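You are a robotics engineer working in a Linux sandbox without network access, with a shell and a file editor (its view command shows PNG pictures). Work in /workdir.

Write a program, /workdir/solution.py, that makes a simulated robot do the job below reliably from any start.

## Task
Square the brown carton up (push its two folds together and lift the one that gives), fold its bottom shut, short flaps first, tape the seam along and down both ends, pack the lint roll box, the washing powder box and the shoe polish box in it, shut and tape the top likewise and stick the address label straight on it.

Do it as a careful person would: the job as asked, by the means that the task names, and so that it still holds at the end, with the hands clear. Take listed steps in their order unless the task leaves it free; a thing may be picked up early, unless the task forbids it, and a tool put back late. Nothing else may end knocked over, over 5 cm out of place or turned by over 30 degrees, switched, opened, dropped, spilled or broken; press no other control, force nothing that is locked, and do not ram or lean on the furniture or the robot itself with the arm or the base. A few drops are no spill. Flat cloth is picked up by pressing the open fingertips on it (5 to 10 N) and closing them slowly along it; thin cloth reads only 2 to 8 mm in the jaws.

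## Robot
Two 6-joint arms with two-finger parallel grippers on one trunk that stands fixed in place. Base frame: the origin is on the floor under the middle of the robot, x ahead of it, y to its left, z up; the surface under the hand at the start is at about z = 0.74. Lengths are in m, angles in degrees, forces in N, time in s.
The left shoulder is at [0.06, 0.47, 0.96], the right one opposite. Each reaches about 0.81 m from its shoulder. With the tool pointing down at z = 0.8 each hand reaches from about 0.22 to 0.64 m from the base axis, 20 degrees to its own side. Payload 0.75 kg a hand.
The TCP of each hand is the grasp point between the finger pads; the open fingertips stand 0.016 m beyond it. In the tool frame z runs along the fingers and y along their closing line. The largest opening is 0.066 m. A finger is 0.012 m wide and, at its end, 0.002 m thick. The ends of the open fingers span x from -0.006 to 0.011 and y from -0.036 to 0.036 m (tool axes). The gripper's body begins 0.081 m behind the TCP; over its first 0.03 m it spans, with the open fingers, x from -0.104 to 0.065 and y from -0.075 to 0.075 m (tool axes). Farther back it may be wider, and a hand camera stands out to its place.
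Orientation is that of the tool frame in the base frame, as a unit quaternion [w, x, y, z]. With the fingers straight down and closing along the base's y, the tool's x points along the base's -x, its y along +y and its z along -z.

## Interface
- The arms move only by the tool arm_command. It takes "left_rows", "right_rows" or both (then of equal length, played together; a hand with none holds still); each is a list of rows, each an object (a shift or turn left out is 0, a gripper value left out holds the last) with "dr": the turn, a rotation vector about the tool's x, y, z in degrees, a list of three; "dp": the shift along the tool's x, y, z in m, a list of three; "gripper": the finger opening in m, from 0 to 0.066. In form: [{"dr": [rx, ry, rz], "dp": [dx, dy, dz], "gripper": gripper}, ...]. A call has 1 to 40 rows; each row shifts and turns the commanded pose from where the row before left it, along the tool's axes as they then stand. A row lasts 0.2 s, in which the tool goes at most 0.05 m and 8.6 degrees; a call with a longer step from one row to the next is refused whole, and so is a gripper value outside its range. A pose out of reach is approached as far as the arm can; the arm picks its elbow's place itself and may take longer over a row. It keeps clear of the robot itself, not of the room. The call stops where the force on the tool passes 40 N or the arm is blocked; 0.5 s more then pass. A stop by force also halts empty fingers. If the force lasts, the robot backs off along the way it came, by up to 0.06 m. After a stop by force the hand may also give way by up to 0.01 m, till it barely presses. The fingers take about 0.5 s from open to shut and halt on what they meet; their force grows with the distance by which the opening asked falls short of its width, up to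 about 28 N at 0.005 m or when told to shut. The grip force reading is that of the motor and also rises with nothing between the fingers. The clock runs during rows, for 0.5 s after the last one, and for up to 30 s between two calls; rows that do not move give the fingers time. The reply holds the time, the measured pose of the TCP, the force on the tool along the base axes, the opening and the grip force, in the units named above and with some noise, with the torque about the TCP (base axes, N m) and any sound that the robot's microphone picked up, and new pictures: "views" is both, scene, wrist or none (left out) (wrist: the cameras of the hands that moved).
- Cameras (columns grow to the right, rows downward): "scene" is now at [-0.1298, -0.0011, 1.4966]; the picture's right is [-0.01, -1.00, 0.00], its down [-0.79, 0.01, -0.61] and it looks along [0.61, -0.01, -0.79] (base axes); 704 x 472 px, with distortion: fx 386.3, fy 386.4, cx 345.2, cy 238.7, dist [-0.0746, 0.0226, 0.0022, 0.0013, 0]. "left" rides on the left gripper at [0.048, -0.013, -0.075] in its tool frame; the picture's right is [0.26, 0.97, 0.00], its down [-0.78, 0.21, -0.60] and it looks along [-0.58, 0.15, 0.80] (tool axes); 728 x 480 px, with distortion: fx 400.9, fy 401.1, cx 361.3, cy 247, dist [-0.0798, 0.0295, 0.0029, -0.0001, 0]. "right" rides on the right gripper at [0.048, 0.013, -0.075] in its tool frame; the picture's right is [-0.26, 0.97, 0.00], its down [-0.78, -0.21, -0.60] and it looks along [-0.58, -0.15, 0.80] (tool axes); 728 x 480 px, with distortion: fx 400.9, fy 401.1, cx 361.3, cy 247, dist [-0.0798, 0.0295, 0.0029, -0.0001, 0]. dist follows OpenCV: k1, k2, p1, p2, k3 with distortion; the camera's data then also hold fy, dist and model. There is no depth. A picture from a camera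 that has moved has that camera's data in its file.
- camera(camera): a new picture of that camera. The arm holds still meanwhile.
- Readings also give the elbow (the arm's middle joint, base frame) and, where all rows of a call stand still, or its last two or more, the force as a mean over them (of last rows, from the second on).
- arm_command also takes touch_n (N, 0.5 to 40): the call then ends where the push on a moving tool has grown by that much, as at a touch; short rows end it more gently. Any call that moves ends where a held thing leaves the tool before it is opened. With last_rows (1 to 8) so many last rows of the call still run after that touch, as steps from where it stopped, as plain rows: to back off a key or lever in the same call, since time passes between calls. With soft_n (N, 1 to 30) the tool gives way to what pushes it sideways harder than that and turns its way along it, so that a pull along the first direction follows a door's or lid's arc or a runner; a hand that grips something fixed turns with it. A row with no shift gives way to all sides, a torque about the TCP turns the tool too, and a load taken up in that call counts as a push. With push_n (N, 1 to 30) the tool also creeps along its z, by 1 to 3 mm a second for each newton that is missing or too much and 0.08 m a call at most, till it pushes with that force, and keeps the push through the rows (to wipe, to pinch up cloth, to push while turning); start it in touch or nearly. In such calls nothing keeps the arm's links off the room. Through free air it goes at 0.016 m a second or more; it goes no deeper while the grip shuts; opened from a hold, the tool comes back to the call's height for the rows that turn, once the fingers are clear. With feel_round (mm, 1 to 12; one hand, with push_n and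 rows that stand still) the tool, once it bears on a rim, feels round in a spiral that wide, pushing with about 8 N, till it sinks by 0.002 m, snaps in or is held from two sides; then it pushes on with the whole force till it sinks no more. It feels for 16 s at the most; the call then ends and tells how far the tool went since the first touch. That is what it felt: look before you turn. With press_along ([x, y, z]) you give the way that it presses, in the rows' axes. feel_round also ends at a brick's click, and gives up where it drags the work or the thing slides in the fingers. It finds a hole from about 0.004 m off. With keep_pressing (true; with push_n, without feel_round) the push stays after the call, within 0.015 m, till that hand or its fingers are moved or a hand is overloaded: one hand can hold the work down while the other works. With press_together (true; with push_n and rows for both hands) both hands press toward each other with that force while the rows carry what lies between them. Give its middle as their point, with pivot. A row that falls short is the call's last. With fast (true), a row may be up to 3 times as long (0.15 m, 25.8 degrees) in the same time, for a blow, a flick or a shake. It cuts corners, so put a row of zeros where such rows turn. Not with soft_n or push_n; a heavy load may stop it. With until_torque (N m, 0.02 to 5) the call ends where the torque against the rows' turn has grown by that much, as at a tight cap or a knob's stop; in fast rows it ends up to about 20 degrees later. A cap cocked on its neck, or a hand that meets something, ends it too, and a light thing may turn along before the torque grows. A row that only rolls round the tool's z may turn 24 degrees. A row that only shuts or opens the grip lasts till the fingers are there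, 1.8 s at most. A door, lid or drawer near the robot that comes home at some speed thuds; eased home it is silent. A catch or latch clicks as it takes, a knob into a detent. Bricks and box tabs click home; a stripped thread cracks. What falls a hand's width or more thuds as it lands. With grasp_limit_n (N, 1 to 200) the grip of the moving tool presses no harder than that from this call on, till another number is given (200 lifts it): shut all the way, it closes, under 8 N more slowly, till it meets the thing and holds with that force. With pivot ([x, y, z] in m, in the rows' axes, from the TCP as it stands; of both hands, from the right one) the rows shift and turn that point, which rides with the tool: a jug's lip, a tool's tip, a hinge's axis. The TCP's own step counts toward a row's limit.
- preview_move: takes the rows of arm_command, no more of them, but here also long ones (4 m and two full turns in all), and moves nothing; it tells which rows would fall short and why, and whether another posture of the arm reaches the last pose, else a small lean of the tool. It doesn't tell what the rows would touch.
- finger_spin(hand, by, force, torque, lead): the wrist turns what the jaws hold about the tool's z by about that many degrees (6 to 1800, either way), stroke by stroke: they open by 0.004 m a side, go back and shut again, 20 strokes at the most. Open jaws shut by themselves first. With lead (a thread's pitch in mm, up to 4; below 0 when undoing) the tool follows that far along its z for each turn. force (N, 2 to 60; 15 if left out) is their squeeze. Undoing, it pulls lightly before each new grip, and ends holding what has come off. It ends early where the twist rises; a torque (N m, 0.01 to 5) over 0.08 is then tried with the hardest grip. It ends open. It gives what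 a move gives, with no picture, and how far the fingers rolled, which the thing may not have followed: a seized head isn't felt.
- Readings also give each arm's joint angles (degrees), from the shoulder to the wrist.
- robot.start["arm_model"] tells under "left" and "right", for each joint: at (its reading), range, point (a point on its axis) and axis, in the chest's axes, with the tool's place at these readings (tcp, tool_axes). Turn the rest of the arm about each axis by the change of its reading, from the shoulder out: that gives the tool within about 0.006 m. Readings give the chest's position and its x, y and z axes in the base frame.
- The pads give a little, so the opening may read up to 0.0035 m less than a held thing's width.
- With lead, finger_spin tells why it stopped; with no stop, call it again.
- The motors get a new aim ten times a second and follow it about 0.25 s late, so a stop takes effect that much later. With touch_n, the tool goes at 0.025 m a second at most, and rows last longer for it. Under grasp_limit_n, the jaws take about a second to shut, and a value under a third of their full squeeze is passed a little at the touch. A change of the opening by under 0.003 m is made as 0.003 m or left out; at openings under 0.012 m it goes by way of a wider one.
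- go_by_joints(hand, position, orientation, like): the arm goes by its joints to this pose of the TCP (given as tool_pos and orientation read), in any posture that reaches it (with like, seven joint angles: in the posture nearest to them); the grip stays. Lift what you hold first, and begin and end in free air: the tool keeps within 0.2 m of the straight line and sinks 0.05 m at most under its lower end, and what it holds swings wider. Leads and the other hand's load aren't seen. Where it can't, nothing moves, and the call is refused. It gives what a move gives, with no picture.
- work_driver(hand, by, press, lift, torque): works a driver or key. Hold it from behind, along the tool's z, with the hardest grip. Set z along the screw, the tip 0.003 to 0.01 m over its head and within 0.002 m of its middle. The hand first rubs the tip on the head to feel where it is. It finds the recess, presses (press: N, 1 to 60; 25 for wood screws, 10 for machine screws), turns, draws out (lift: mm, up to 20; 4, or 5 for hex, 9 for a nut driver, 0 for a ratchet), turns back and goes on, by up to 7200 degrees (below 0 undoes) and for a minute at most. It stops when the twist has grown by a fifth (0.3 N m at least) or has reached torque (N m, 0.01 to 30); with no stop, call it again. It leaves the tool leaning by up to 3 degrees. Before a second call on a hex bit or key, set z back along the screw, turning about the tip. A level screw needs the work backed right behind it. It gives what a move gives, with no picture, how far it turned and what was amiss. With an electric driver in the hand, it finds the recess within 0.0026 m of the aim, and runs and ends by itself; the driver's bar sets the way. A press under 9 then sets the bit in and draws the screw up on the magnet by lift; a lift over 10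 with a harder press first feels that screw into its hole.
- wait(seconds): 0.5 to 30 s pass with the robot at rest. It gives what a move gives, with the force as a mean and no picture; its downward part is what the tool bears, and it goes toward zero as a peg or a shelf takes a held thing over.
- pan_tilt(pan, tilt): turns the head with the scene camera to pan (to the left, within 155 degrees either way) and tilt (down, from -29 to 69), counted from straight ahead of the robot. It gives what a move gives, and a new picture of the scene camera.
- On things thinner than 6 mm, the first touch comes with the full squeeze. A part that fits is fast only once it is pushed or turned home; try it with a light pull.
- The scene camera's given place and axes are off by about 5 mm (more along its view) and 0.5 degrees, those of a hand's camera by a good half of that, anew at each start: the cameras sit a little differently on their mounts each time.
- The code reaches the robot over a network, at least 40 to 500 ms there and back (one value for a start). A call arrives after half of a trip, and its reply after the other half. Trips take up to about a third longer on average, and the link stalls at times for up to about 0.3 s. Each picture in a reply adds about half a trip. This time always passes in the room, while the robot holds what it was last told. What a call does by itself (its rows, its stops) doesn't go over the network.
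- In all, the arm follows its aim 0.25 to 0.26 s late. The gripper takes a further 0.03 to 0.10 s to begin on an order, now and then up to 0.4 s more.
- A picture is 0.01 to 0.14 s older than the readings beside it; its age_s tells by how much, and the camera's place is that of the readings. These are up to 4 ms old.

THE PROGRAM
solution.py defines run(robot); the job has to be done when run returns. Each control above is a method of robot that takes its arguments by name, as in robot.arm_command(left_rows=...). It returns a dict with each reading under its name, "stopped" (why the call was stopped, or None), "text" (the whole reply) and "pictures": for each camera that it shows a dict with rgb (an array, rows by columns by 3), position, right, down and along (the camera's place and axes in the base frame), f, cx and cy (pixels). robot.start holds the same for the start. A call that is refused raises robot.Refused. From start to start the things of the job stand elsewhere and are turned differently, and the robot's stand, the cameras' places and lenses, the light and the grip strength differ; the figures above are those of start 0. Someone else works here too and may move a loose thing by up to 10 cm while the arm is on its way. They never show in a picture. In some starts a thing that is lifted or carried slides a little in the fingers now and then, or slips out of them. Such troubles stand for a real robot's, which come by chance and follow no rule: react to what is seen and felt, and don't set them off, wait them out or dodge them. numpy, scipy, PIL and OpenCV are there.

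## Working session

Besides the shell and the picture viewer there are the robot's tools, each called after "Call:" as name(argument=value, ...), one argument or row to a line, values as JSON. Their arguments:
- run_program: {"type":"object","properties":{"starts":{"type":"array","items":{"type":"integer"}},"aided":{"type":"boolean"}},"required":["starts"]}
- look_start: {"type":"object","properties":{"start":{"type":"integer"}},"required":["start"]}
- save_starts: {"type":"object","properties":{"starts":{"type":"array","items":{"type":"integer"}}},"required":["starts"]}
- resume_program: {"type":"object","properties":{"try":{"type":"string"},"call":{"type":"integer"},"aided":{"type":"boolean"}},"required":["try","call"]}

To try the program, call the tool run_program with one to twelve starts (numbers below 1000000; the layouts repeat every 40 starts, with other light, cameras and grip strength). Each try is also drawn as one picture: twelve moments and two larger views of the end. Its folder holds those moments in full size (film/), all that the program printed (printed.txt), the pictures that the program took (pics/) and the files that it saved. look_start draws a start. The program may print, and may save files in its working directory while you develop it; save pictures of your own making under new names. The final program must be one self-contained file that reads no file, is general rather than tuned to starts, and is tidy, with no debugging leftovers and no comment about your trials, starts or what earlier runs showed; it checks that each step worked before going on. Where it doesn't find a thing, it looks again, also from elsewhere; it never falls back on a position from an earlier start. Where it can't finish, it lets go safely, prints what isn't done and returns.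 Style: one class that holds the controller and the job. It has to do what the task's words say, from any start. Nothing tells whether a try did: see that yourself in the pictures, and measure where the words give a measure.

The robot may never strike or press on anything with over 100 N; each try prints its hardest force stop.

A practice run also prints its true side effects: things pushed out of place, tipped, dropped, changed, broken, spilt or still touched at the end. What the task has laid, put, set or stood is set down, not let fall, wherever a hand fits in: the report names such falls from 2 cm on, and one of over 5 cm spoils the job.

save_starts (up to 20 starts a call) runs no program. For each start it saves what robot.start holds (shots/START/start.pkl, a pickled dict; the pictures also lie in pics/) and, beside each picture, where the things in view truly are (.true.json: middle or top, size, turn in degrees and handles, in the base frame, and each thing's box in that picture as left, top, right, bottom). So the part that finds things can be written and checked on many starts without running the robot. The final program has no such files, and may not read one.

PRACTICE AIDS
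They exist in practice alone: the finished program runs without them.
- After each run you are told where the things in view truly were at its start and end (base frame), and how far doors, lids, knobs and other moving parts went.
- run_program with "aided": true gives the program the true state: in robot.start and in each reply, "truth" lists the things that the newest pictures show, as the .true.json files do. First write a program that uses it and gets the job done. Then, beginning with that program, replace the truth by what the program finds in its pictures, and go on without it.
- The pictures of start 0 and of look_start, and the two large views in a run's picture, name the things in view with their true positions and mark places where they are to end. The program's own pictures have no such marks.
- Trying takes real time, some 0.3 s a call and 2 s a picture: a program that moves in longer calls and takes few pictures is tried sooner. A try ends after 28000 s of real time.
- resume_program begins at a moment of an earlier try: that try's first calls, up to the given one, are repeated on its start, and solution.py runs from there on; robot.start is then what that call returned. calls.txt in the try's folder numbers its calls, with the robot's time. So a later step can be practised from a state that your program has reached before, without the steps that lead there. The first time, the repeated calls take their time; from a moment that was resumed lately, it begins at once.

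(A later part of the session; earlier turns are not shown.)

```bash
cd /workdir && cat src/a_head.py src/c_things.py
```

```text
"""Erects, packs, tapes and labels a carton with two soft six-joint arms and three cameras."""
import itertools

import cv2
import numpy as np
from scipy import optimize, sparse
import scipy.sparse.linalg
from scipy.spatial.transform import Rotation

X, Y, Z = np.eye(3)
NONE = np.zeros(3)
HANDS = ("left", "right")
SIDE = {"left": -1, "right": 1}
OTHER = {"left": "right", "right": "left"}
TABLE = 0.742
PLATFORM = np.array([[-0.4, -0.7, 0.833], [0.19, -0.7, 0.833], [0.19, 0.7, 0.833], [-0.4, 0.7, 0.833]])

# The joints: range, stiffness (N m a degree), lag by friction (degrees) and sag under the arm's weight (degrees a N m).
LIMITS = np.array([[-175, 175], [-104, 70], [2, 178], [-175, 175], [-105, 126], [-175, 175]], float)
STIFFNESS = np.array([1.25, 4.6, 4.0, 1.0, 1.6, 0.2])
FRICTION = np.array([0.15, 0.66, 0.42, 0.18, 0.24, 0.19])
SAG = np.array([0.0, 0.13, 0.115, 0.95, 0.45, 1.0])
UPPER_ARM, FOREARM, WRIST = np.array([0.06, 0.0, 0.3]), 0.3, 0.1998
OPEN = 0.066
DOWN = np.diag([-1.0, 1.0, -1.0])
TIP = np.array([0.0025, 0.0, 0.015])
FOLD_TIP = {"left": np.array([0.0025, -0.002, 0.016]), "right": np.array([0.0025, -0.016, 0.016])}
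FOLD_OPENING = {"left": 0.0, "right": 0.032}
REST = np.array([-10.0, -20.0, 105.0, 0.0, 85.0, 0.0])
SURVEY = np.array([[-7, 30, 63, 29, 110, -61], [58, 24, 70, -51, 63, -114], [79, -45, 154, -102, 31, -116],
                   [78, -18, 119, 153, -79, -157], [42, 35, 37, 11, 71, 128], [-40, -40, 145, 75, 90, 70],
                   [-29, -28, 150, -129, -88, 126], [40, -10, 105, 0, 85, 10]], float)


class Failed(Exception):
    """A step of the job could not be done."""


def vec(*values):
    return np.array(values, float)


def sin(degrees):
    return np.sin(np.radians(degrees))


def cos(degrees):
    return np.cos(np.radians(degrees))


def unit(v):
    return np.asarray(v, float) / np.linalg.norm(v)


def wrap(degrees, period=360):
    return (degrees + period / 2) % period - period / 2


def heading(degrees):
    return vec(cos(degrees), sin(degrees), 0)


def azimuth(v):
    return np.degrees(np.arctan2(v[1], v[0]))


def turn(axis, degrees):
    """The rotation about a unit axis."""
    k = np.array([[0, -axis[2], axis[1]], [axis[2], 0, -axis[0]], [-axis[1], axis[0], 0]])
    return np.eye(3) + sin(degrees) * k + (1 - cos(degrees)) * k @ k


def to_vector(rotation):
    return Rotation.from_matrix(rotation).as_rotvec(degrees=True)


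def from_vector(degrees):
    angle = np.linalg.norm(degrees)
    return turn(degrees / angle, angle) if angle > 1e-9 else np.eye(3)


def frame(z, x=None, y=None):
    """Axes with this z, and x or y as near to the given one as can be."""
    z = unit(z)
    x = unit(np.cross(y, z) if x is None else x - z * (x @ z))
    return np.c_[x, np.cross(z, x), z]


def sloping(way, pitch):
    """Tool axes that point along a level way and down by the pitch, with the hand's camera beneath."""
    return frame(way * cos(pitch) - Z * sin(pitch), x=-way * sin(pitch) - Z * cos(pitch))


def slanting(way, cone, spin=90):
    """Tool axes that slant across the closing line toward a wall, from above or by the cone angle from the side."""
    return turn(way, cone * np.sign(way[1])) @ sloping(way, 42) @ turn(Z, spin)


def at(point, axes, tool_point=TIP, force=NONE):
    """The waypoint that brings a point of the tool to a place, where it exerts a force."""
    return point - axes @ tool_point, axes, np.r_[force, np.cross(axes @ tool_point, force)]


def shifted(waypoint, shift):
    """The waypoint moved, without its force."""
    return at(waypoint[0] + shift, waypoint[1], NONE)


def loaded(waypoint, force, tool_point=TIP):
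    """The waypoint with a further force."""
    return waypoint[0], waypoint[1], waypoint[2] + at(NONE, waypoint[1], tool_point, force)[2]


def between(a, b, share):
    return (a[0] + (b[0] - a[0]) * share, a[1] @ from_vector(to_vector(a[1].T @ b[1]) * share),
            a[2] + (b[2] - a[2]) * share)


def steps(a, b, step, angle):
    return max(1, int(np.ceil(max(np.linalg.norm(b[0] - a[0]) / step,
                                  np.linalg.norm(to_vector(a[1].T @ b[1])) / angle) - 1e-6)))


def shoulder(hand):
    return vec(0.06, -0.47 * SIDE[hand], 0.96)


def forward(hand, q):
    """The TCP, the tool's axes, the elbow and the wrist at these joint angles."""
    s = SIDE[hand]
    axes = turn(Z, s * q[0]) @ turn(Y, q[1])
    elbow = shoulder(hand) + axes @ UPPER_ARM
    axes = axes @ turn(Y, q[2])
    wrist = elbow + axes[:, 2] * FOREARM
    axes = axes @ turn(Z, s * q[3]) @ turn(Y, q[4]) @ turn(Z, s * q[5])
    return wrist + axes[:, 2] * WRIST, axes, elbow, wrist


def inverse(hand, waypoint):
    """The joint angles for a pose, with the wrist bent either way; none if it is out of reach."""
    s, upper = SIDE[hand], np.linalg.norm(UPPER_ARM)
    w = waypoint[0] - waypoint[1][:, 2] * WRIST - shoulder(hand)
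    d = np.linalg.norm(w)
    if not 0.1 < d < upper + FOREARM - 0.008:
        return []
    slope = np.degrees(np.arctan2(np.hypot(w[0], w[1]), w[2]))
    lift = slope - np.degrees(np.arccos((upper**2 + d * d - FOREARM**2) / (2 * upper * d))
                              + np.arctan2(UPPER_ARM[0], UPPER_ARM[2]))
    pitch = slope + np.degrees(np.arccos((FOREARM**2 + d * d - upper**2) / (2 * FOREARM * d)))
    m = (turn(Z, azimuth(w)) @ turn(Y, pitch)).T @ waypoint[1]
    bend = np.degrees(np.arccos(np.clip(m[2, 2], -1, 1)))
    return [vec(s * azimuth(w), lift, pitch - lift, s * azimuth(k * m[:, 2]), k * bend,
                s * azimuth((-k * m[2, 0], k * m[2, 1]))) for k in (1, -1)]


def nearest(hand, waypoint, like):
    found = [like + wrap(q - like) for q in inverse(hand, waypoint)]
    return min(found, key=lambda q: np.abs(q - like).sum()) if found else None


def margin(q):
    return min((q - LIMITS[:, 0]).min(), (LIMITS[:, 1] - q).min())


def jacobian(hand, q):
    """The TCP's shift and turn for a turn of each joint (radians)."""
    s = SIDE[hand]
    tcp, axes, elbow, wrist = forward(hand, q)
    base = turn(Z, s * q[0])
    fore = base @ turn(Y, q[1] + q[2])
    turns = np.array([s * Z, base[:, 1], base[:, 1], s * fore[:, 2], (fore @ turn(Z, s * q[3]))[:, 1], s * axes[:, 2]])
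    places = np.array([shoulder(hand), shoulder(hand), elbow, wrist, wrist, wrist])
    return np.c_[np.cross(turns, tcp - places), turns].T


def own_weight(hand, q):
    """The torque with which each joint holds the arm up."""
    tcp, axes, elbow, wrist = forward(hand, q)
    torque = np.zeros(6)
    for weight, centre, joints in ((7.8, (shoulder(hand) + elbow) / 2, 2), (8.8, (elbow + wrist) / 2, 3),
                                   (8.3, wrist + axes @ vec(-0.012, 0, 0.085), 6)):
        torque[:joints] += (jacobian(hand, q).T @ np.r_[weight * Z, np.cross(centre - tcp, weight * Z)])[:joints]
    return torque


def project(view, points):
    """The pixels (column, row) of points; those outside the lens's field land far off the picture."""
    local = (np.asarray(points) - view["place"]) @ view["axes"]
    depth = np.maximum(local[..., 2], 1e-3)
    x, y = np.clip(local[..., 0] / depth, -2, 2), np.clip(local[..., 1] / depth, -2, 2)
    k1, k2, p1, p2, k3 = view["dist"]
    r2 = x * x + y * y
    gain = 1 + r2 * (k1 + r2 * (k2 + r2 * k3))
    return np.stack([view["f"] * (x * gain + 2 * p1 * x * y + p2 * (r2 + 2 * x * x)) + view["cx"],
                     view["fy"] * (y * gain + p1 * (r2 + 2 * y * y) + 2 * p2 * x * y) + view["cy"]], -1)


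def undistort(view, pixels):
    """The rays through pixels in the camera's axes, with z = 1."""
    lens = np.array([[view["f"], 0, view["cx"]], [0, view["fy"], view["cy"]], [0, 0, 1.0]])
    flat = cv2.undistortPoints(np.asarray(pixels, float).reshape(-1, 1, 2), lens, np.asarray(view["dist"], float))
    return np.c_[flat.reshape(-1, 2), np.ones(len(flat))]


def on_level(view, pixels, z):
    rays = undistort(view, pixels) @ view["axes"].T
    return view["place"] + rays * ((z - view["place"][2]) / np.minimum(rays[:, 2], -1e-3))[:, None]


def corrected(shot, error):
    """A picture with its camera's true pose, given six joint offsets and the mount's shift and turn."""
    place, axes = shot["place"], shot["axes"]
    if shot["camera"] in HANDS:
        read, true = forward(shot["camera"], shot["q"]), forward(shot["camera"], shot["q"] + error[:6])
        change = true[1] @ read[1].T
        place, axes = true[0] + change @ (place - read[0]), change @ axes
    return {**shot, "place": place + axes @ error[6:9], "axes": axes @ from_vector(error[9:])}


def feature_tracks(shots):
    """Points seen in three pictures or more, each as a list of (picture, ray in its camera's axes)."""
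    sift, found = cv2.SIFT_create(1500, contrastThreshold=0.02), []
    for shot in shots:
        zoom = 2 if shot["camera"] == "scene" else 1
        grey = cv2.resize(cv2.cvtColor(shot["rgb"], cv2.COLOR_RGB2GRAY), None, fx=zoom, fy=zoom,
                          interpolation=cv2.INTER_CUBIC)
        lit = (cv2.blur(grey, (15, 15)) > 0.35 * np.percentile(grey, 85)).astype(np.uint8)
        keys, marks = sift.detectAndCompute(grey, cv2.erode(lit, np.ones((9, 9), np.uint8)))
        pixels = (np.array([k.pt for k in keys] or [(0, 0)]) + 0.5) / zoom - 0.5
        found.append((marks, undistort(shot, pixels), on_level(shot, pixels, TABLE + 0.03)))
    parent = {}

    def root(node):
        while parent.setdefault(node, node) != node:
            node = parent[node]
        return node

    for i, j in itertools.combinations(range(len(shots)), 2):
        if shots[i]["camera"] == shots[j]["camera"] == "scene" or min(len(found[i][1]), len(found[j][1])) < 12:
            continue
        pairs = np.array([(a.queryIdx, a.trainIdx) for a, b in cv2.BFMatcher().knnMatch(found[i][0], found[j][0], 2)
                          if a.distance < 0.75 * b.distance], int).reshape(-1, 2)
        pairs = pairs[np.linalg.norm(found[i][2][pairs[:, 0]] - found[j][2][pairs[:, 1]], axis=1) < 0.25]
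        if len(pairs) >= 12:
            good = cv2.findEssentialMat(found[i][1][pairs[:, 0], :2], found[j][1][pairs[:, 1], :2], np.eye(3),
                                        cv2.RANSAC, 0.999, 0.003)[1]
            if good is not None and np.count_nonzero(good) >= 10:
                for a, b in pairs[good.ravel() > 0]:
                    parent[root((i, a))] = root((j, b))
    groups = {}
    for node in list(parent):
        groups.setdefault(root(node), []).append(node)
    return [[(i, found[i][1][k]) for i, k in group] for group in groups.values()
            if len({i for i, _ in group}) == len(group) >= 3]


def meeting_point(places, directions):
    across = np.eye(3) - directions[:, :, None] * directions[:, None, :] / (directions**2).sum(1)[:, None, None]
    return np.linalg.solve(across.sum(0) + 1e-9 * np.eye(3), np.einsum("nij,nj->i", across, places))


def adjust_bundle(shots):
    """The errors of the arms and camera mounts that make the pictures agree, and each camera's count of good points."""
    cameras, tracks, points = HANDS + ("scene",), [], []
    for track in feature_tracks(shots):
        point = meeting_point(np.array([shots[i]["place"] for i, _ in track]),
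                              np.array([shots[i]["axes"] @ ray for i, ray in track]))
        if 0.2 < point[0] < 1.0 and 0.66 < point[2] < 1.05:
            tracks.append(track)
            points.append(point)
    if len(tracks) < 50:
        raise Failed("the cameras see too little to be calibrated")
    seen_in = np.array([i for track in tracks for i, _ in track])
    which = np.array([n for n, track in enumerate(tracks) for _ in track])
    rays = np.array([ray[:2] for track in tracks for _, ray in track])
    owner = np.array([cameras.index(shot["camera"]) for shot in shots])
    spread = np.outer((1, 1, 2), (0.6, 0.4, 0.4, 2, 2, 1.5, 0.0025, 0.0025, 0.0035, 0.2, 0.2, 0.2))
    prior = np.r_[(0.7 / spread.ravel())**2, np.full(3 * len(points), 10.0)]
    columns = np.repeat(np.c_[owner[seen_in, None] * 12 + np.arange(12), 36 + which[:, None] * 3 + np.arange(3)], 2, 0)
    errors, points = np.zeros((3, 12)), np.array(points)

    def misfit(error, point):
        views = [corrected(shot, error[k]) for shot, k in zip(shots, owner)]
        local = np.einsum("nji,nj->ni", np.array([v["axes"] for v in views])[seen_in],
                          point[which] - np.array([v["place"] for v in views])[seen_in])
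        return (local[:, :2] / local[:, 2:] - rays) * 400

    for tolerance in np.maximum(25 * 0.75**np.arange(20), 0.7):
        miss = misfit(errors, points)
        weight = 1 / np.sqrt(1 + (miss**2).sum(1, keepdims=True) / tolerance**2)
        slopes = [misfit(errors + 1e-5 * e, points) for e in np.eye(12)]
        slopes += [misfit(errors, points + 1e-5 * e) for e in np.eye(3)]
        slopes = np.stack([(s - miss) * weight / 1e-5 for s in slopes], -1)
        system = sparse.csr_matrix((slopes.ravel(), (np.repeat(np.arange(miss.size), 15), columns.ravel())),
                                   shape=(miss.size, len(prior)))
        change = sparse.linalg.spsolve((system.T @ system + sparse.diags(prior)).tocsc(),
                                       system.T @ (miss * weight).ravel()
                                       + prior * np.r_[errors.ravel(), np.zeros(points.size)])
        errors, points = errors - change[:36].reshape(3, 12), points - change[36:].reshape(-1, 3)
    good = np.linalg.norm(misfit(errors, points), axis=1) < 1.2
    return dict(zip(cameras, errors)), np.bincount(owner[seen_in][good], minlength=3)


def block(centre, yaw, size):
    """An upright box as an obstacle: its middle, axes and half size."""
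    return np.array(centre, float), turn(Z, yaw), np.array(size, float) / 2


def on_table(place, size, offset=(0, 0)):
    """A block on the table; place is x, y and heading, and the offset goes along and across that heading."""
    return block(vec(*place[:2], TABLE + size[2] / 2) + turn(Z, place[2]) @ vec(*offset[:2], 0), place[2], size)


def gap_to(spheres, box):
    """The least distance of spheres (rows of x, y, z, radius) from a box."""
    out = np.abs((spheres[:, :3] - box[0]) @ box[1]) - box[2]
    return (np.linalg.norm(np.maximum(out, 0), axis=1) + np.minimum(out.max(1), 0) - spheres[:, 3]).min()


def footprint(box):
    """Points round the sides of an upright box, as spheres 5 mm over the table."""
    corners = box[0] + np.array([(-1, -1, 0), (1, -1, 0), (1, 1, 0), (-1, 1, 0)]) * box[2] @ box[1].T
    ring = np.linspace(corners, np.roll(corners, -1, 0), 8, endpoint=False).reshape(-1, 3)
    return np.c_[ring[:, :2], np.full((len(ring), 2), (TABLE + 0.005, 0))]


def clearance(things, zones):
    """The least distance over the table between small blocks and larger ones."""
    points = np.concatenate([footprint(thing) for thing in things])
    return min((gap_to(points, zone) for zone in zones), default=1.0)


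def gap_between(a, b):
    return (np.linalg.norm(a[:, None, :3] - b[None, :, :3], axis=2) - a[:, 3:] - b[:, 3]).min()


def hand_spheres(opening):
    """The fingers (first ten rows), rail, cameras and wrist as spheres in the tool's axes."""
    finger = ((0.0025, 0.001, 0.010, 0.005), (0.002, 0.002, -0.004, 0.009), (0, 0.004, -0.02, 0.014),
              (0, 0.006, -0.04, 0.02), (0, 0.008, -0.062, 0.025))
    return np.array([(x, s * (opening / 2 + y), z, r) for x, y, z, r in finger for s in (-1, 1)]
                    + [(x, y, -0.097, 0.017) for x in (-0.012, 0.012) for y in np.linspace(-0.06, 0.06, 5)]
                    + [(0.046, -0.01, -0.094, 0.018), (0.046, 0.01, -0.094, 0.018), (-0.055, 0, -0.12, 0.028),
                       (-0.086, 0, -0.118, 0.028), (0, 0, -0.135, 0.04), (0, 0, -0.17, 0.035), (0, 0, -0.2, 0.04)])


def placed(spheres, pose):
    return np.c_[pose[0] + spheres[:, :3] @ pose[1].T, spheres[:, 3]]


def rod(a, b, radius, count):
    return np.c_[np.linspace(a, b, count), np.full(count, radius)]


# The things: sizes in m. The gun's axes are x toward its nose, y to the side that trails, z toward its hub.
GOODS = {"lint roll box": ("green", vec(0.105, 0.047, 0.047)), "washing powder box": ("blue", vec(0.085, 0.052, 0.04)),
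         "shoe polish box": ("red", vec(0.08, 0.045, 0.036))}
LONG, SHORT, WALL, FLAP = 0.1135, 0.0785, 0.051, 0.075
NEAR, FAR, RIGHT, LEFT = range(4)
SQUEEZE = 6
FLAT = vec(0.372, 0.25)
LABEL, LABEL_HEIGHT = vec(0.114, 0.076), 0.075
ROLL, ROLLER, HANDLE = vec(0.0325, 0.01, 0.001), vec(0.141, -0.051, 0.001), vec(-0.091, -0.017, 0.002)
GRIP, ROLLER_RADIUS = vec(-0.07, -0.018, -0.001), 0.0125
GUN_SPHERES = np.r_[[(*(ROLL + 0.03 * heading(a)), 0.027) for a in range(0, 360, 45)],
                    rod(ROLLER - 0.018 * Z, ROLLER + 0.018 * Z, 0.014, 3), rod((-0.15, -0.017, 0), (0.11, -0.03, 0), 0.016, 8)]
SHAPES = {"gun": (((0.13, 0.024, 0.044), HANDLE), ((0.106, 0.06, 0.06), ROLL), ((0.06, 0.106, 0.06), ROLL),
                  ((0.085, 0.085, 0.06), ROLL), ((0.08, 0.06, 0.056), (0.115, -0.035))),
          "label": (((0.145, 0.12, 0.076), (0.0145, 0)),), "flat": (((*FLAT, 0.011), NONE),),
          **{name: ((size, NONE),) for name, (_, size) in GOODS.items()}}

# Where both arms reach the carton best: x, y and the heading of its seam, for standing it up, shutting and packing it.
STANDING, PACKING = vec(0.34, -0.08, 95), vec(0.335, 0.0, 90)
SHUTTING = np.linspace((0.39, -0.14, 136), (0.385, -0.08, 141.5), 7)


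def blocks(name, place):
    return [on_table(place, size, offset) for size, offset in SHAPES[name]]


def box_model(size):
    def model(p):
        faces = cuboid(vec(p[0], p[1], TABLE + size[2] / 2), turn(Z, p[2]), size / 2)
        return faces, rims(faces)
    return model


def flat_model(p):
    """The flat carton from above: p is its middle and the heading toward its left fold."""
    along, across, centre = heading(p[2]), heading(p[2] - 90), vec(p[0], p[1], TABLE + 0.011)
    faces = [quad(centre + along * s + across * t, along * length, across * width)
             for s, length in ((0.111, 0.075), (-0.075, 0.111)) for t, width in ((-0.088, 0.037), (0, 0.051), (0.088, 0.037))]
    return faces, rims(faces)


def tube_model(p):
    """The opened carton on its side: p is the middle of its lower wall, its heading and the angle at its left fold."""
    along, across = heading(p[2]), heading(p[2] - 90)
    long, short = along * 0.112, (Z * sin(p[3]) - along * cos(p[3])) * 0.0765
    centre = vec(p[0], p[1], TABLE + 0.003) + short
    faces = [quad(centre + s * out + across * t, side, across * width) for out, side in ((short, long), (long, short))
             for s in (-1, 1) for t, width in ((-0.088, 0.037), (0, 0.051), (0.088, 0.037))]
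    return faces, rims(faces)


def label_model(p):
    """The label on its feeder: p is its middle and the heading from its free end to its other."""
    face = quad(vec(p[0], p[1], TABLE + LABEL_HEIGHT), heading(p[2]) * LABEL[0] / 2, heading(p[2] + 90) * LABEL[1] / 2)
    return [face], rims([face])


def gun_shape(origin, axes):
    top, bottom = disc(ROLL + 0.0235 * Z, np.eye(3), 0.053), disc(ROLL - 0.0235 * Z, np.eye(3), 0.053)
    handle = cuboid(HANDLE, np.eye(3), (0.063, 0.0105, 0.013))
    tape = [np.array([a - 0.0235 * Z, b - 0.0235 * Z, b + 0.0235 * Z, a + 0.0235 * Z])
            for a, b in ((vec(0.076, 0.04, 0.001), vec(0.124, -0.059, 0.001)),
                         (vec(0.124, -0.059, 0.001), ROLLER + vec(0.008, -0.012, 0)))]
    faces = [top, bottom] + handle + tape + [np.array([top[i - 1], top[i], bottom[i], bottom[i - 1]]) for i in range(16)]
    edges = np.r_[rims([top, bottom, disc(ROLL + 0.0235 * Z, np.eye(3), 0.037)] + handle),
                  [face[pair] for face in tape for pair in ([0, 1], [2, 3])]]
    return [origin + face @ axes.T for face in faces], origin + edges @ axes.T


def gun_model(p):
    return gun_shape(vec(p[0], p[1], TABLE + 0.029), turn(Z, p[2]))


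def gun_in_hand(p):
    """The gun's origin and axes in the tool's: p is its swing, lean and twist in the jaws and its slip along x and z."""
    axes = (turn(Z, p[1]) @ turn(X, p[2]) @ turn(Y, p[0] - 90) @ DOWN @ turn(Z, 180)).T
    return -axes @ (GRIP + vec(p[3], 0, p[4])), axes


def carton_faces(centre, along, across, up, upper, lower):
    """The walls and flaps. Flap angles go by side: ahead along, back along, ahead across, back across."""
    faces = []
    for k, (out, edge, hinge) in enumerate(((along * LONG, across * SHORT, WALL - 0.003),
                                            (-along * LONG, across * SHORT, WALL - 0.003),
                                            (across * SHORT, along * LONG, WALL), (-across * SHORT, along * LONG, WALL))):
        inward = unit(np.cross(up, edge))
        inward *= -np.sign(inward @ out)
        faces.append(quad(centre + out, edge, up * hinge))
        for way, angle in ((up, upper[k]), (-up, lower[k])):
            flap = (way * cos(angle) + inward * sin(angle)) * (FLAP + 0.003 * sin(angle)**2) / 2
            faces.append(quad(centre + out + way * hinge + flap, edge * (0.96 if k < 2 else 0.995), flap))
    return faces


def carton_model(height, lower):
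    """The standing carton: p is its middle, heading, skew and the angles of its upper flaps."""
    def model(p):
        faces = carton_faces(vec(p[0], p[1], height), heading(p[2]), heading(p[2] + 90 + p[3]), Z, p[4:], [lower] * 4)
        return faces, rims(faces)
    return model


MODELS = {"gun": (gun_model, "gun", 0.2), "label": (label_model, "white", 0.3), "flat": (flat_model, "card", 0.12),
          **{name: (box_model(size), colour, 0.35) for name, (colour, size) in GOODS.items()}}
```

```bash
cd /workdir && cat src/d_ctrl.py src/e_look.py
```

```text
class Packer:
    """The controller of the two arms, and the job."""

    def __init__(self, robot):
        self.robot, self.reading, self.heard = robot, robot.start, []
        self.error = {camera: np.zeros(12) for camera in HANDS + ("scene",)}
        self.opening = {hand: OPEN for hand in HANDS}
        self.held = {hand: np.zeros((0, 4)) for hand in HANDS}
        self.payload = {hand: (0.0, NONE) for hand in HANDS}
        self.aim, self.aim_joints, self.sent, self.trim, self.drag = {}, {}, {}, {}, {}
        self.obstacles = {"platform": block((-0.117, 0, 0.79), 0, (0.6, 1.3, 0.086)),
                          "leaflets": block((0.96, 0, 0.85), 0, (0.4, 2, 0.3)),
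                          "other work": block((0.6, 0.7, 0.78), 0, (0.56, 0.6, 0.1)),
                          "head": block((-0.25, 0, 1.3), 0, (0.3, 0.16, 0.9))}
        self.wood, self.things, self.carton = {}, {}, None
        for hand in HANDS:
            self.adopt(hand)

    # Readings

    def call(self, control, **arguments):
        reply = getattr(self.robot, control)(**arguments)
        if "left_tool_pos" in reply:
            self.reading = reply
        self.heard += [line for line in reply["text"].split("\n") if line.startswith("heard")]
        return reply

    def read_pose(self, hand):
        w, x, y, z = self.reading[hand + "_orientation"]
        return np.array(self.reading[hand + "_tool_pos"]), Rotation.from_quat([x, y, z, w]).as_matrix()

    def joints(self, hand):
        """The true joint angles; the finer reading of the tool's pose sharpens them."""
        q = np.delete(self.reading[hand + "_joint angles"], 2)
        (place, axes), model = self.read_pose(hand), forward(hand, q)
        q = q + self.joint_change(hand, q, place - model[0], to_vector(axes @ model[1].T))
        return q + self.error[hand][:6]

    def joint_change(self, hand, q, shift, twist):
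        scale = vec(1, 1, 1, 0.2, 0.2, 0.2)
        slopes = jacobian(hand, q) * scale[:, None]
        return np.linalg.solve(slopes.T @ slopes + 4e-4 * np.eye(6), slopes.T @ (np.r_[np.degrees(shift), twist] * scale))

    def pose(self, hand):
        return at(*forward(hand, self.joints(hand))[:2], NONE)

    def point(self, hand, tool_point=TIP):
        place, axes, _ = self.pose(hand)
        return place + axes @ tool_point

    def width(self, hand):
        return self.reading[hand + "_width"]

    def adopt(self, hand):
        """Takes the hand's present pose as its aim, as the robot does after a stop."""
        self.aim_joints[hand], self.aim[hand], self.sent[hand] = self.joints(hand), self.pose(hand), self.read_pose(hand)
        self.trim[hand], self.drag[hand] = np.zeros(6), np.zeros(6)

    def shoot(self, camera, head=None):
        """A picture with its camera's pose as read; head is the pan and tilt for the scene camera."""
        if head is None or np.abs(np.subtract(self.reading["head pan, tilt"], head)).max() < 1:
            picture = self.call("camera", camera=camera)["pictures"][camera]
        else:
            picture = self.call("pan_tilt", pan=float(head[0]), tilt=float(head[1]))["pictures"][camera]
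        shot = {key: picture[key] for key in ("f", "fy", "cx", "cy", "dist")}
        shot.update(camera=camera, rgb=np.ascontiguousarray(picture["rgb"], np.uint8), place=np.array(picture["position"]),
                    axes=frame(np.array(picture["along"]), x=np.array(picture["right"])),
                    arms=[self.spheres(hand, self.joints(hand)) for hand in HANDS])
        if camera in HANDS:
            shot["q"] = self.joints(camera) - self.error[camera][:6]
        return shot

    # Room for the arms

    def spheres(self, hand, q, opening=None):
        """The hand, what it holds, the forearm and the upper arm (last twelve rows)."""
        tcp, axes, elbow, wrist = forward(hand, q)
        tool = np.r_[hand_spheres(self.opening[hand] if opening is None else opening), self.held[hand]]
        return np.r_[placed(tool, (tcp, axes)), rod(wrist, elbow, 0.042, 7), rod(elbow, shoulder(hand), 0.045, 5)]

    def room(self, hand, path, opening=None, ignore=(), extra=(), fingers=True, partner=True):
        """The least distance from anything at each posture of a path."""
        boxes = [box for name, box in self.obstacles.items() if not name.startswith(tuple(ignore))] + list(extra)
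        others = rod(shoulder(hand), shoulder(hand) - 0.12 * Z, 0.08, 3)
        if partner:
            others = np.r_[others, self.spheres(OTHER[hand], self.aim_joints[OTHER[hand]])]
        gaps = []
        for q in path:
            body = self.spheres(hand, q, opening)[0 if fingers else 10:]
            gap = min(gap_between(body[:-8], others), gap_between(body[:-13], body[-4:]),
                      (body[:, 2] - body[:, 3]).min() - TABLE, *(gap_to(body[:-2], box) for box in boxes))
            gaps.append(min(gap, gap_between(body, others[3:])) if partner else gap)
        return np.array(gaps)

    def trace(self, hand, waypoints, start=None):
        """Joint paths along waypoints that keep within the joints' ranges, for each bend of the wrist."""
        dense = [waypoints[0]]
        for a, b in zip(waypoints, waypoints[1:]):
            count = steps(a, b, 0.03, 12)
            dense += [between(a, b, (i + 1) / count) for i in range(count)]
        paths = []
        for q in inverse(hand, dense[0]) if start is None else [start]:
            path = []
            for waypoint in dense:
                last, q = q, nearest(hand, waypoint, q)
                if q is None or margin(q - self.error[hand][:6]) < 2 or np.abs(q - last).max() > 50:
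                    break
                path.append(q)
            else:
                paths.append(np.array(path))
        return paths

    def ease(self, hand, path):
        """How well a joint path keeps from the joints' ends, a straight wrist and a stretched elbow; 1 at best."""
        return min(1, min(map(margin, path)) / 15, np.abs(path[:, 4]).min() / 25, (path[:, 2].min() - 20) / 25)

    def workable(self, hand, waypoints, least=0.004, **options):
        return any(self.ease(hand, path) > 0.15 and self.room(hand, path, partner=False, **options).min() > least
                   for path in self.trace(hand, waypoints))

    def easiest(self, hand, choices, enough=0.6):
        """The first list of waypoints that the arm follows with enough ease, or else the one with the most."""
        return max(choices, key=lambda waypoints: min(enough, max((self.ease(hand, path) for path in self.trace(hand, waypoints)), default=-9)))

    def route(self, hand, goal):
        """Postures that lead through free air to the goal."""
        start, random = self.aim_joints[hand], np.random.default_rng(0)
        ends = self.room(hand, [start, goal]) - 0.004

        def free(a, b):
            path = np.linspace(a, b, int(np.abs(b - a).max() / 4) + 2)
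            need = np.minimum(ends[0] + 0.001 * np.abs(path - start).max(1), ends[1] + 0.001 * np.abs(path - goal).max(1))
            return all(self.room(hand, [path[i]])[0] >= min(need[i], 0.03) for i in random.permutation(len(path)))

        if free(start, goal):
            return [goal]
        trees = [[start]], [[goal]]
        for attempt in range(3000):
            near, far = trees[attempt % 2], trees[1 - attempt % 2]
            branch = near[random.integers(len(near)) if attempt > 150 else 0]
            via = branch[-1] + random.random() * (far[0][0] - branch[-1]) * (attempt % 3 > 0)
            via = via + random.normal(size=6) * vec(15, 15, 15, 25, 20, 25) * min(2, 0.4 + attempt / 100)
            if margin(via) < 8 or via[2] < 20 or not free(branch[-1], via):
                continue
            near.append(branch + [via])
            for other in sorted(far, key=lambda b: np.abs(b[-1] - via).sum())[:2] + far[:1]:
                if free(via, other[-1]):
                    way = near[-1] + other[::-1]
                    return (way[::-1] if attempt % 2 else way)[1:]
        raise Failed(f"the {hand} arm finds no free way")

    # Motion

    def command(self, hand, q, load):
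        """The pose to ask for, so that the soft joints come to q and the tool exerts the load."""
        self.drag[hand] = np.clip(self.drag[hand] + (q - self.aim_joints[hand]) / 0.5, -1, 1)
        self.aim_joints[hand] = q
        weight, centre = self.payload[hand]
        load = load + np.r_[weight * Z, np.cross(forward(hand, q)[1] @ centre, weight * Z)]
        ask = (q - self.error[hand][:6] + SAG * own_weight(hand, q) + FRICTION * self.drag[hand] + self.trim[hand]
               + jacobian(hand, q).T @ load / STIFFNESS)
        return forward(hand, np.clip(ask, LIMITS[:, 0] + 0.3, LIMITS[:, 1] - 0.3))[:2]

    def play(self, poses, grip, **options):
        """Sends the hands through lists of commanded poses; false if the robot stopped short."""
        rows = {hand: [] for hand in poses}
        for goals in zip(*poses.values()):
            legs = {hand: (at(*self.sent[hand], NONE), at(*goal, NONE)) for hand, goal in zip(poses, goals)}
            count = max(steps(a, b, 0.048, 8.3) for a, b in legs.values())
            for (hand, (a, b)), i in itertools.product(legs.items(), range(count)):
                (place, axes), self.sent[hand] = self.sent[hand], between(a, b, (i + 1) / count)[:2]
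                rows[hand].append({"dp": (axes.T @ (self.sent[hand][0] - place)).tolist(),
                                   "dr": to_vector(axes.T @ self.sent[hand][1]).tolist(),
                                   **({"gripper": float(grip[hand])} if hand in grip else {})})
        self.opening.update(grip)
        for first in range(0, len(rows[next(iter(rows))]), 40):
            reply = self.call("arm_command", **{hand + "_rows": rows[hand][first:first + 40] for hand in rows}, **options)
            if reply["stopped"] or "out of reach" in reply["text"]:
                for hand in rows:
                    self.adopt(hand)
                return False
        return True

    def move(self, paths, step=0.02, angle=6, grip=None, hold=0, **options):
        """Moves the hands together along equally long lists of waypoints, by so much a row."""
        aims = {hand: [(self.aim[hand], self.aim_joints[hand])] for hand in paths}
        for goals in zip(*paths.values()):
            legs = {hand: (aims[hand][-1][0], goal) for hand, goal in zip(paths, goals)}
            count = max(max(steps(a, b, step, angle), int(np.linalg.norm(b[2][:3] - a[2][:3]) / 3)) for a, b in legs.values())
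            for (hand, (a, b)), i in itertools.product(legs.items(), range(count)):
                waypoint = between(a, b, (i + 1) / count)
                q = nearest(hand, waypoint, aims[hand][-1][1])
                if q is None or margin(q - self.error[hand][:6]) < -1:
                    raise Failed(f"the {hand} arm can't follow its path")
                aims[hand].append((waypoint, q))
        poses = {}
        for hand, path in aims.items():
            poses[hand] = [self.command(hand, q, waypoint[2]) for waypoint, q in path[1:]]
            poses[hand] += poses[hand][-1:] * hold
            self.aim[hand] = path[-1][0]
        return self.play(poses, grip or {}, **options)

    def go(self, hand, *waypoints, grip=None, **options):
        return self.move({hand: waypoints}, grip=None if grip is None else {hand: grip}, **options)

    def shift(self, hand, by, **options):
        return self.go(hand, shifted(self.aim[hand], by), **options)

    def set_grip(self, hand, opening, force=200):
        return self.go(hand, self.aim[hand], grip=opening, hold=3 if force == 200 else 6, grasp_limit_n=force)

    def settle(self, *hands, within=0.002, but=(), rounds=4):
        """Trims the command till the fingertips are at their aim, except along the given directions."""
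        for _ in range(rounds):
            astray = {}
            for hand in hands:
                place, axes, _ = self.pose(hand)
                miss, twist = self.aim[hand][0] - place, to_vector(self.aim[hand][1] @ axes.T)
                for direction in but:
                    miss, twist = miss - direction * (direction @ miss), NONE
                if np.linalg.norm(miss) > within or np.linalg.norm(twist) > 600 * within:
                    self.trim[hand] = np.clip(self.trim[hand] + 0.8 * self.joint_change(
                        hand, self.aim_joints[hand], miss, twist), -4, 4)
                    astray[hand] = [self.aim[hand]]
            if not astray or not self.move(astray, hold=1):
                return

    def jump(self, hand, q):
        """Goes to a posture nearby by the joints, which also ties the rows' commanded pose down anew."""
        self.trim[hand] = np.zeros(6)
        place, axes = self.sent[hand] = self.command(hand, q, np.zeros(6))
        self.aim[hand] = at(*forward(hand, q)[:2], NONE)
        x, y, z, w = Rotation.from_matrix(axes).as_quat().tolist()
        try:
            stopped = self.call("go_by_joints", hand=hand, position=place.tolist(), orientation=[w, x, y, z],
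                                like=np.insert(q - self.error[hand][:6], 2, 0).tolist())["stopped"]
        except self.robot.Refused:
            stopped = True
        if stopped:
            self.adopt(hand)
        return not stopped

    def travel(self, hand, goal, grip=None):
        """Takes the arm through free air to a posture."""
        if grip is not None and grip != self.opening[hand]:
            self.set_grip(hand, grip)
        for _ in range(3):
            for via in self.route(hand, goal):
                start = self.aim_joints[hand]
                path = np.linspace(start, via, int(np.abs(via - start).max() / 6) + 2)[1:]
                if np.abs(np.r_[start[4], path[:, 4]]).min() < 15:
                    arrived = all(self.jump(hand, q) for q in path[::-1][::10][::-1])
                else:
                    arrived = self.play({hand: [self.command(hand, q, np.zeros(6)) for q in path]}, {})
                if not arrived:
                    break
            else:
                if self.jump(hand, goal) and np.abs(self.joints(hand) - goal).max() < 12:
                    return
            self.adopt(hand)
        raise Failed(f"the {hand} arm is held up on its way")

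    def approach(self, hand, waypoints, grip=None):
        """Travels to the first waypoint, in the posture in which the arm can best follow them all."""
        paths = self.trace(hand, waypoints)
        if not paths:
            raise Failed(f"the {hand} arm can't reach its work")
        best = max(paths, key=lambda path: self.ease(hand, path) - np.abs(path[0] - self.aim_joints[hand]).sum() / 1500)
        self.travel(hand, best[0], grip)

    def rest(self, *hands):
        for hand in hands:
            if np.abs(self.aim_joints[hand] - REST).max() > 1:
                self.travel(hand, REST)

    def calibrate(self):
        """Finds the offsets of the joints and camera mounts from pictures taken in many postures."""
        self.obstacles["unseen"] = block((0.5, 0, 0.78), 0, (0.7, 1.4, 0.1))
        self.rest(*HANDS)
        shots = [self.shoot("scene", head) for head in ((15, 50), (-15, 50), (0, 55))]
        for hand in HANDS:
            for q in SURVEY:
                self.travel(hand, q)
                shots.append(self.shoot(hand))
            self.rest(hand)
        self.error, counts = adjust_bundle(shots)
        if counts[:2].min() < 100 or counts[2] < 20:
            raise Failed("the cameras could not be calibrated")
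        for hand in HANDS:
            self.aim_joints[hand] = self.aim_joints[hand] + self.error[hand][:6]
            self.aim[hand] = at(*forward(hand, self.aim_joints[hand])[:2], NONE)
        for camera, error in self.error.items():
            self.wood[camera] = wood_colour([corrected(shot, error) for shot in shots if shot["camera"] == camera])

    # Looking

    def look(self, camera="scene", head=(0, 55)):
        view = corrected(self.shoot(camera, head if camera == "scene" else None), self.error[camera])
        view["colour"] = log_colour(view["rgb"]) - self.wood[camera]
        return view

    def find_flat(self, view):
        guesses = candidates(view, "card", TABLE + 0.01, FLAT, np.arange(45, 136, 5))
        return best_fit([fit([view], flat_model, guess, (0.02, 0.02, 6), "card") for guess in guesses], 0.12)

    def find_box(self, view, name):
        """A box on the table: its middle and the heading of its long side."""
        (colour, size), fits = GOODS[name], []
        for x, y, _ in candidates(view, colour, TABLE + size[2] / 2, size + 0.01, np.arange(0, 180, 15), 4):
            if clearance([on_table((x, y, 0), (0.01, 0.01, 0.01))], self.blocks_of("gun")) > 0.005:
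                rough = [fit([view], box_model(size), (x, y, yaw), (0.012, 0.012, 14), colour, scales=(1, 0.4, 0.15))
                         for yaw in range(0, 180, 20)]
                fits.append(fit([view], box_model(size), best_fit(rough, -1), (0.005, 0.005, 8), colour))
        return best_fit(fits, 0.2)

    def find_label(self, view):
        fits = []
        for guess in candidates(view, "white", TABLE + LABEL_HEIGHT, LABEL, np.arange(-60, 61, 10), 6):
            place, quality = fit([view], label_model, guess, (0.015, 0.015, 12), "white")
            feeder = np.array([vec(*place[:2], TABLE + LABEL_HEIGHT) + turn(Z, place[2]) @ vec(x, y, 0)
                               for x in (0, 0.03, 0.06) for y in (-0.048, 0.048)])
            if sample(likeness(view, "dark"), project(view, feeder)).mean() > 0.5:
                fits.append((place, quality))
        return best_fit(fits, 0.3)

    def find_gun(self, view):
        hubs = candidates(view, "red", TABLE + 0.053, (0.064, 0.064), [0], 4)
        rough = [fit([view], gun_model, (*(hub - turn(Z, yaw) @ ROLL)[:2], yaw), (0.01, 0.01, 10), "gun", scales=(1, 0.4))
                 for hub in hubs for yaw in range(-45, 61, 15)]
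        guess = best_fit(rough, 0.1)
        return None if guess is None else best_fit([fit([view], gun_model, guess, (0.005, 0.005, 4), "gun")], 0.2)

    def blocks_of(self, *names):
        return [box for key, box in self.obstacles.items() if key.startswith(names)]

    def note(self, name, place):
        self.things[name] = place
        self.obstacles.update({f"{name} {k}": box for k, box in enumerate(blocks(name, place))})

    def forget(self, name):
        self.obstacles = {key: box for key, box in self.obstacles.items() if not key.startswith(name)}

    def views(self):
        """Pictures of the table, from ever more places."""
        yield self.look()
        self.rest(*HANDS)
        for head in ((0, 55), (20, 48), (-20, 48)):
            yield self.look(head=head)
        for hand in HANDS:
            for q in SURVEY[[7, 4, 1]]:
                self.travel(hand, q)
                yield self.look(hand)
            self.rest(hand)

    def locate(self, *names):
        """Finds things on the table afresh."""
        missing = list(names)
        for view in self.views():
            for name in list(missing):
                place = self.find_box(view, name) if name in GOODS else getattr(self, "find_" + name)(view)
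                if place is not None and in_sight(view, np.concatenate(MODELS[name][0](place)[0])).mean() > 0.6:
                    self.note(name, place)
                    missing.remove(name)
            if not missing:
                return
        raise Failed("not found: " + ", ".join(missing))

    def refine(self, name, *cameras):
        """Measures a thing from close by; false if it is no longer where it was."""
        model, colour, least = MODELS[name]
        place, quality = fit([self.look(camera) for camera in cameras], model, self.things[name], (0.012, 0.012, 10), colour)
        log("refine", name, place, place - self.things[name], quality)
        if quality > least:
            self.note(name, place)
        return quality > least
```

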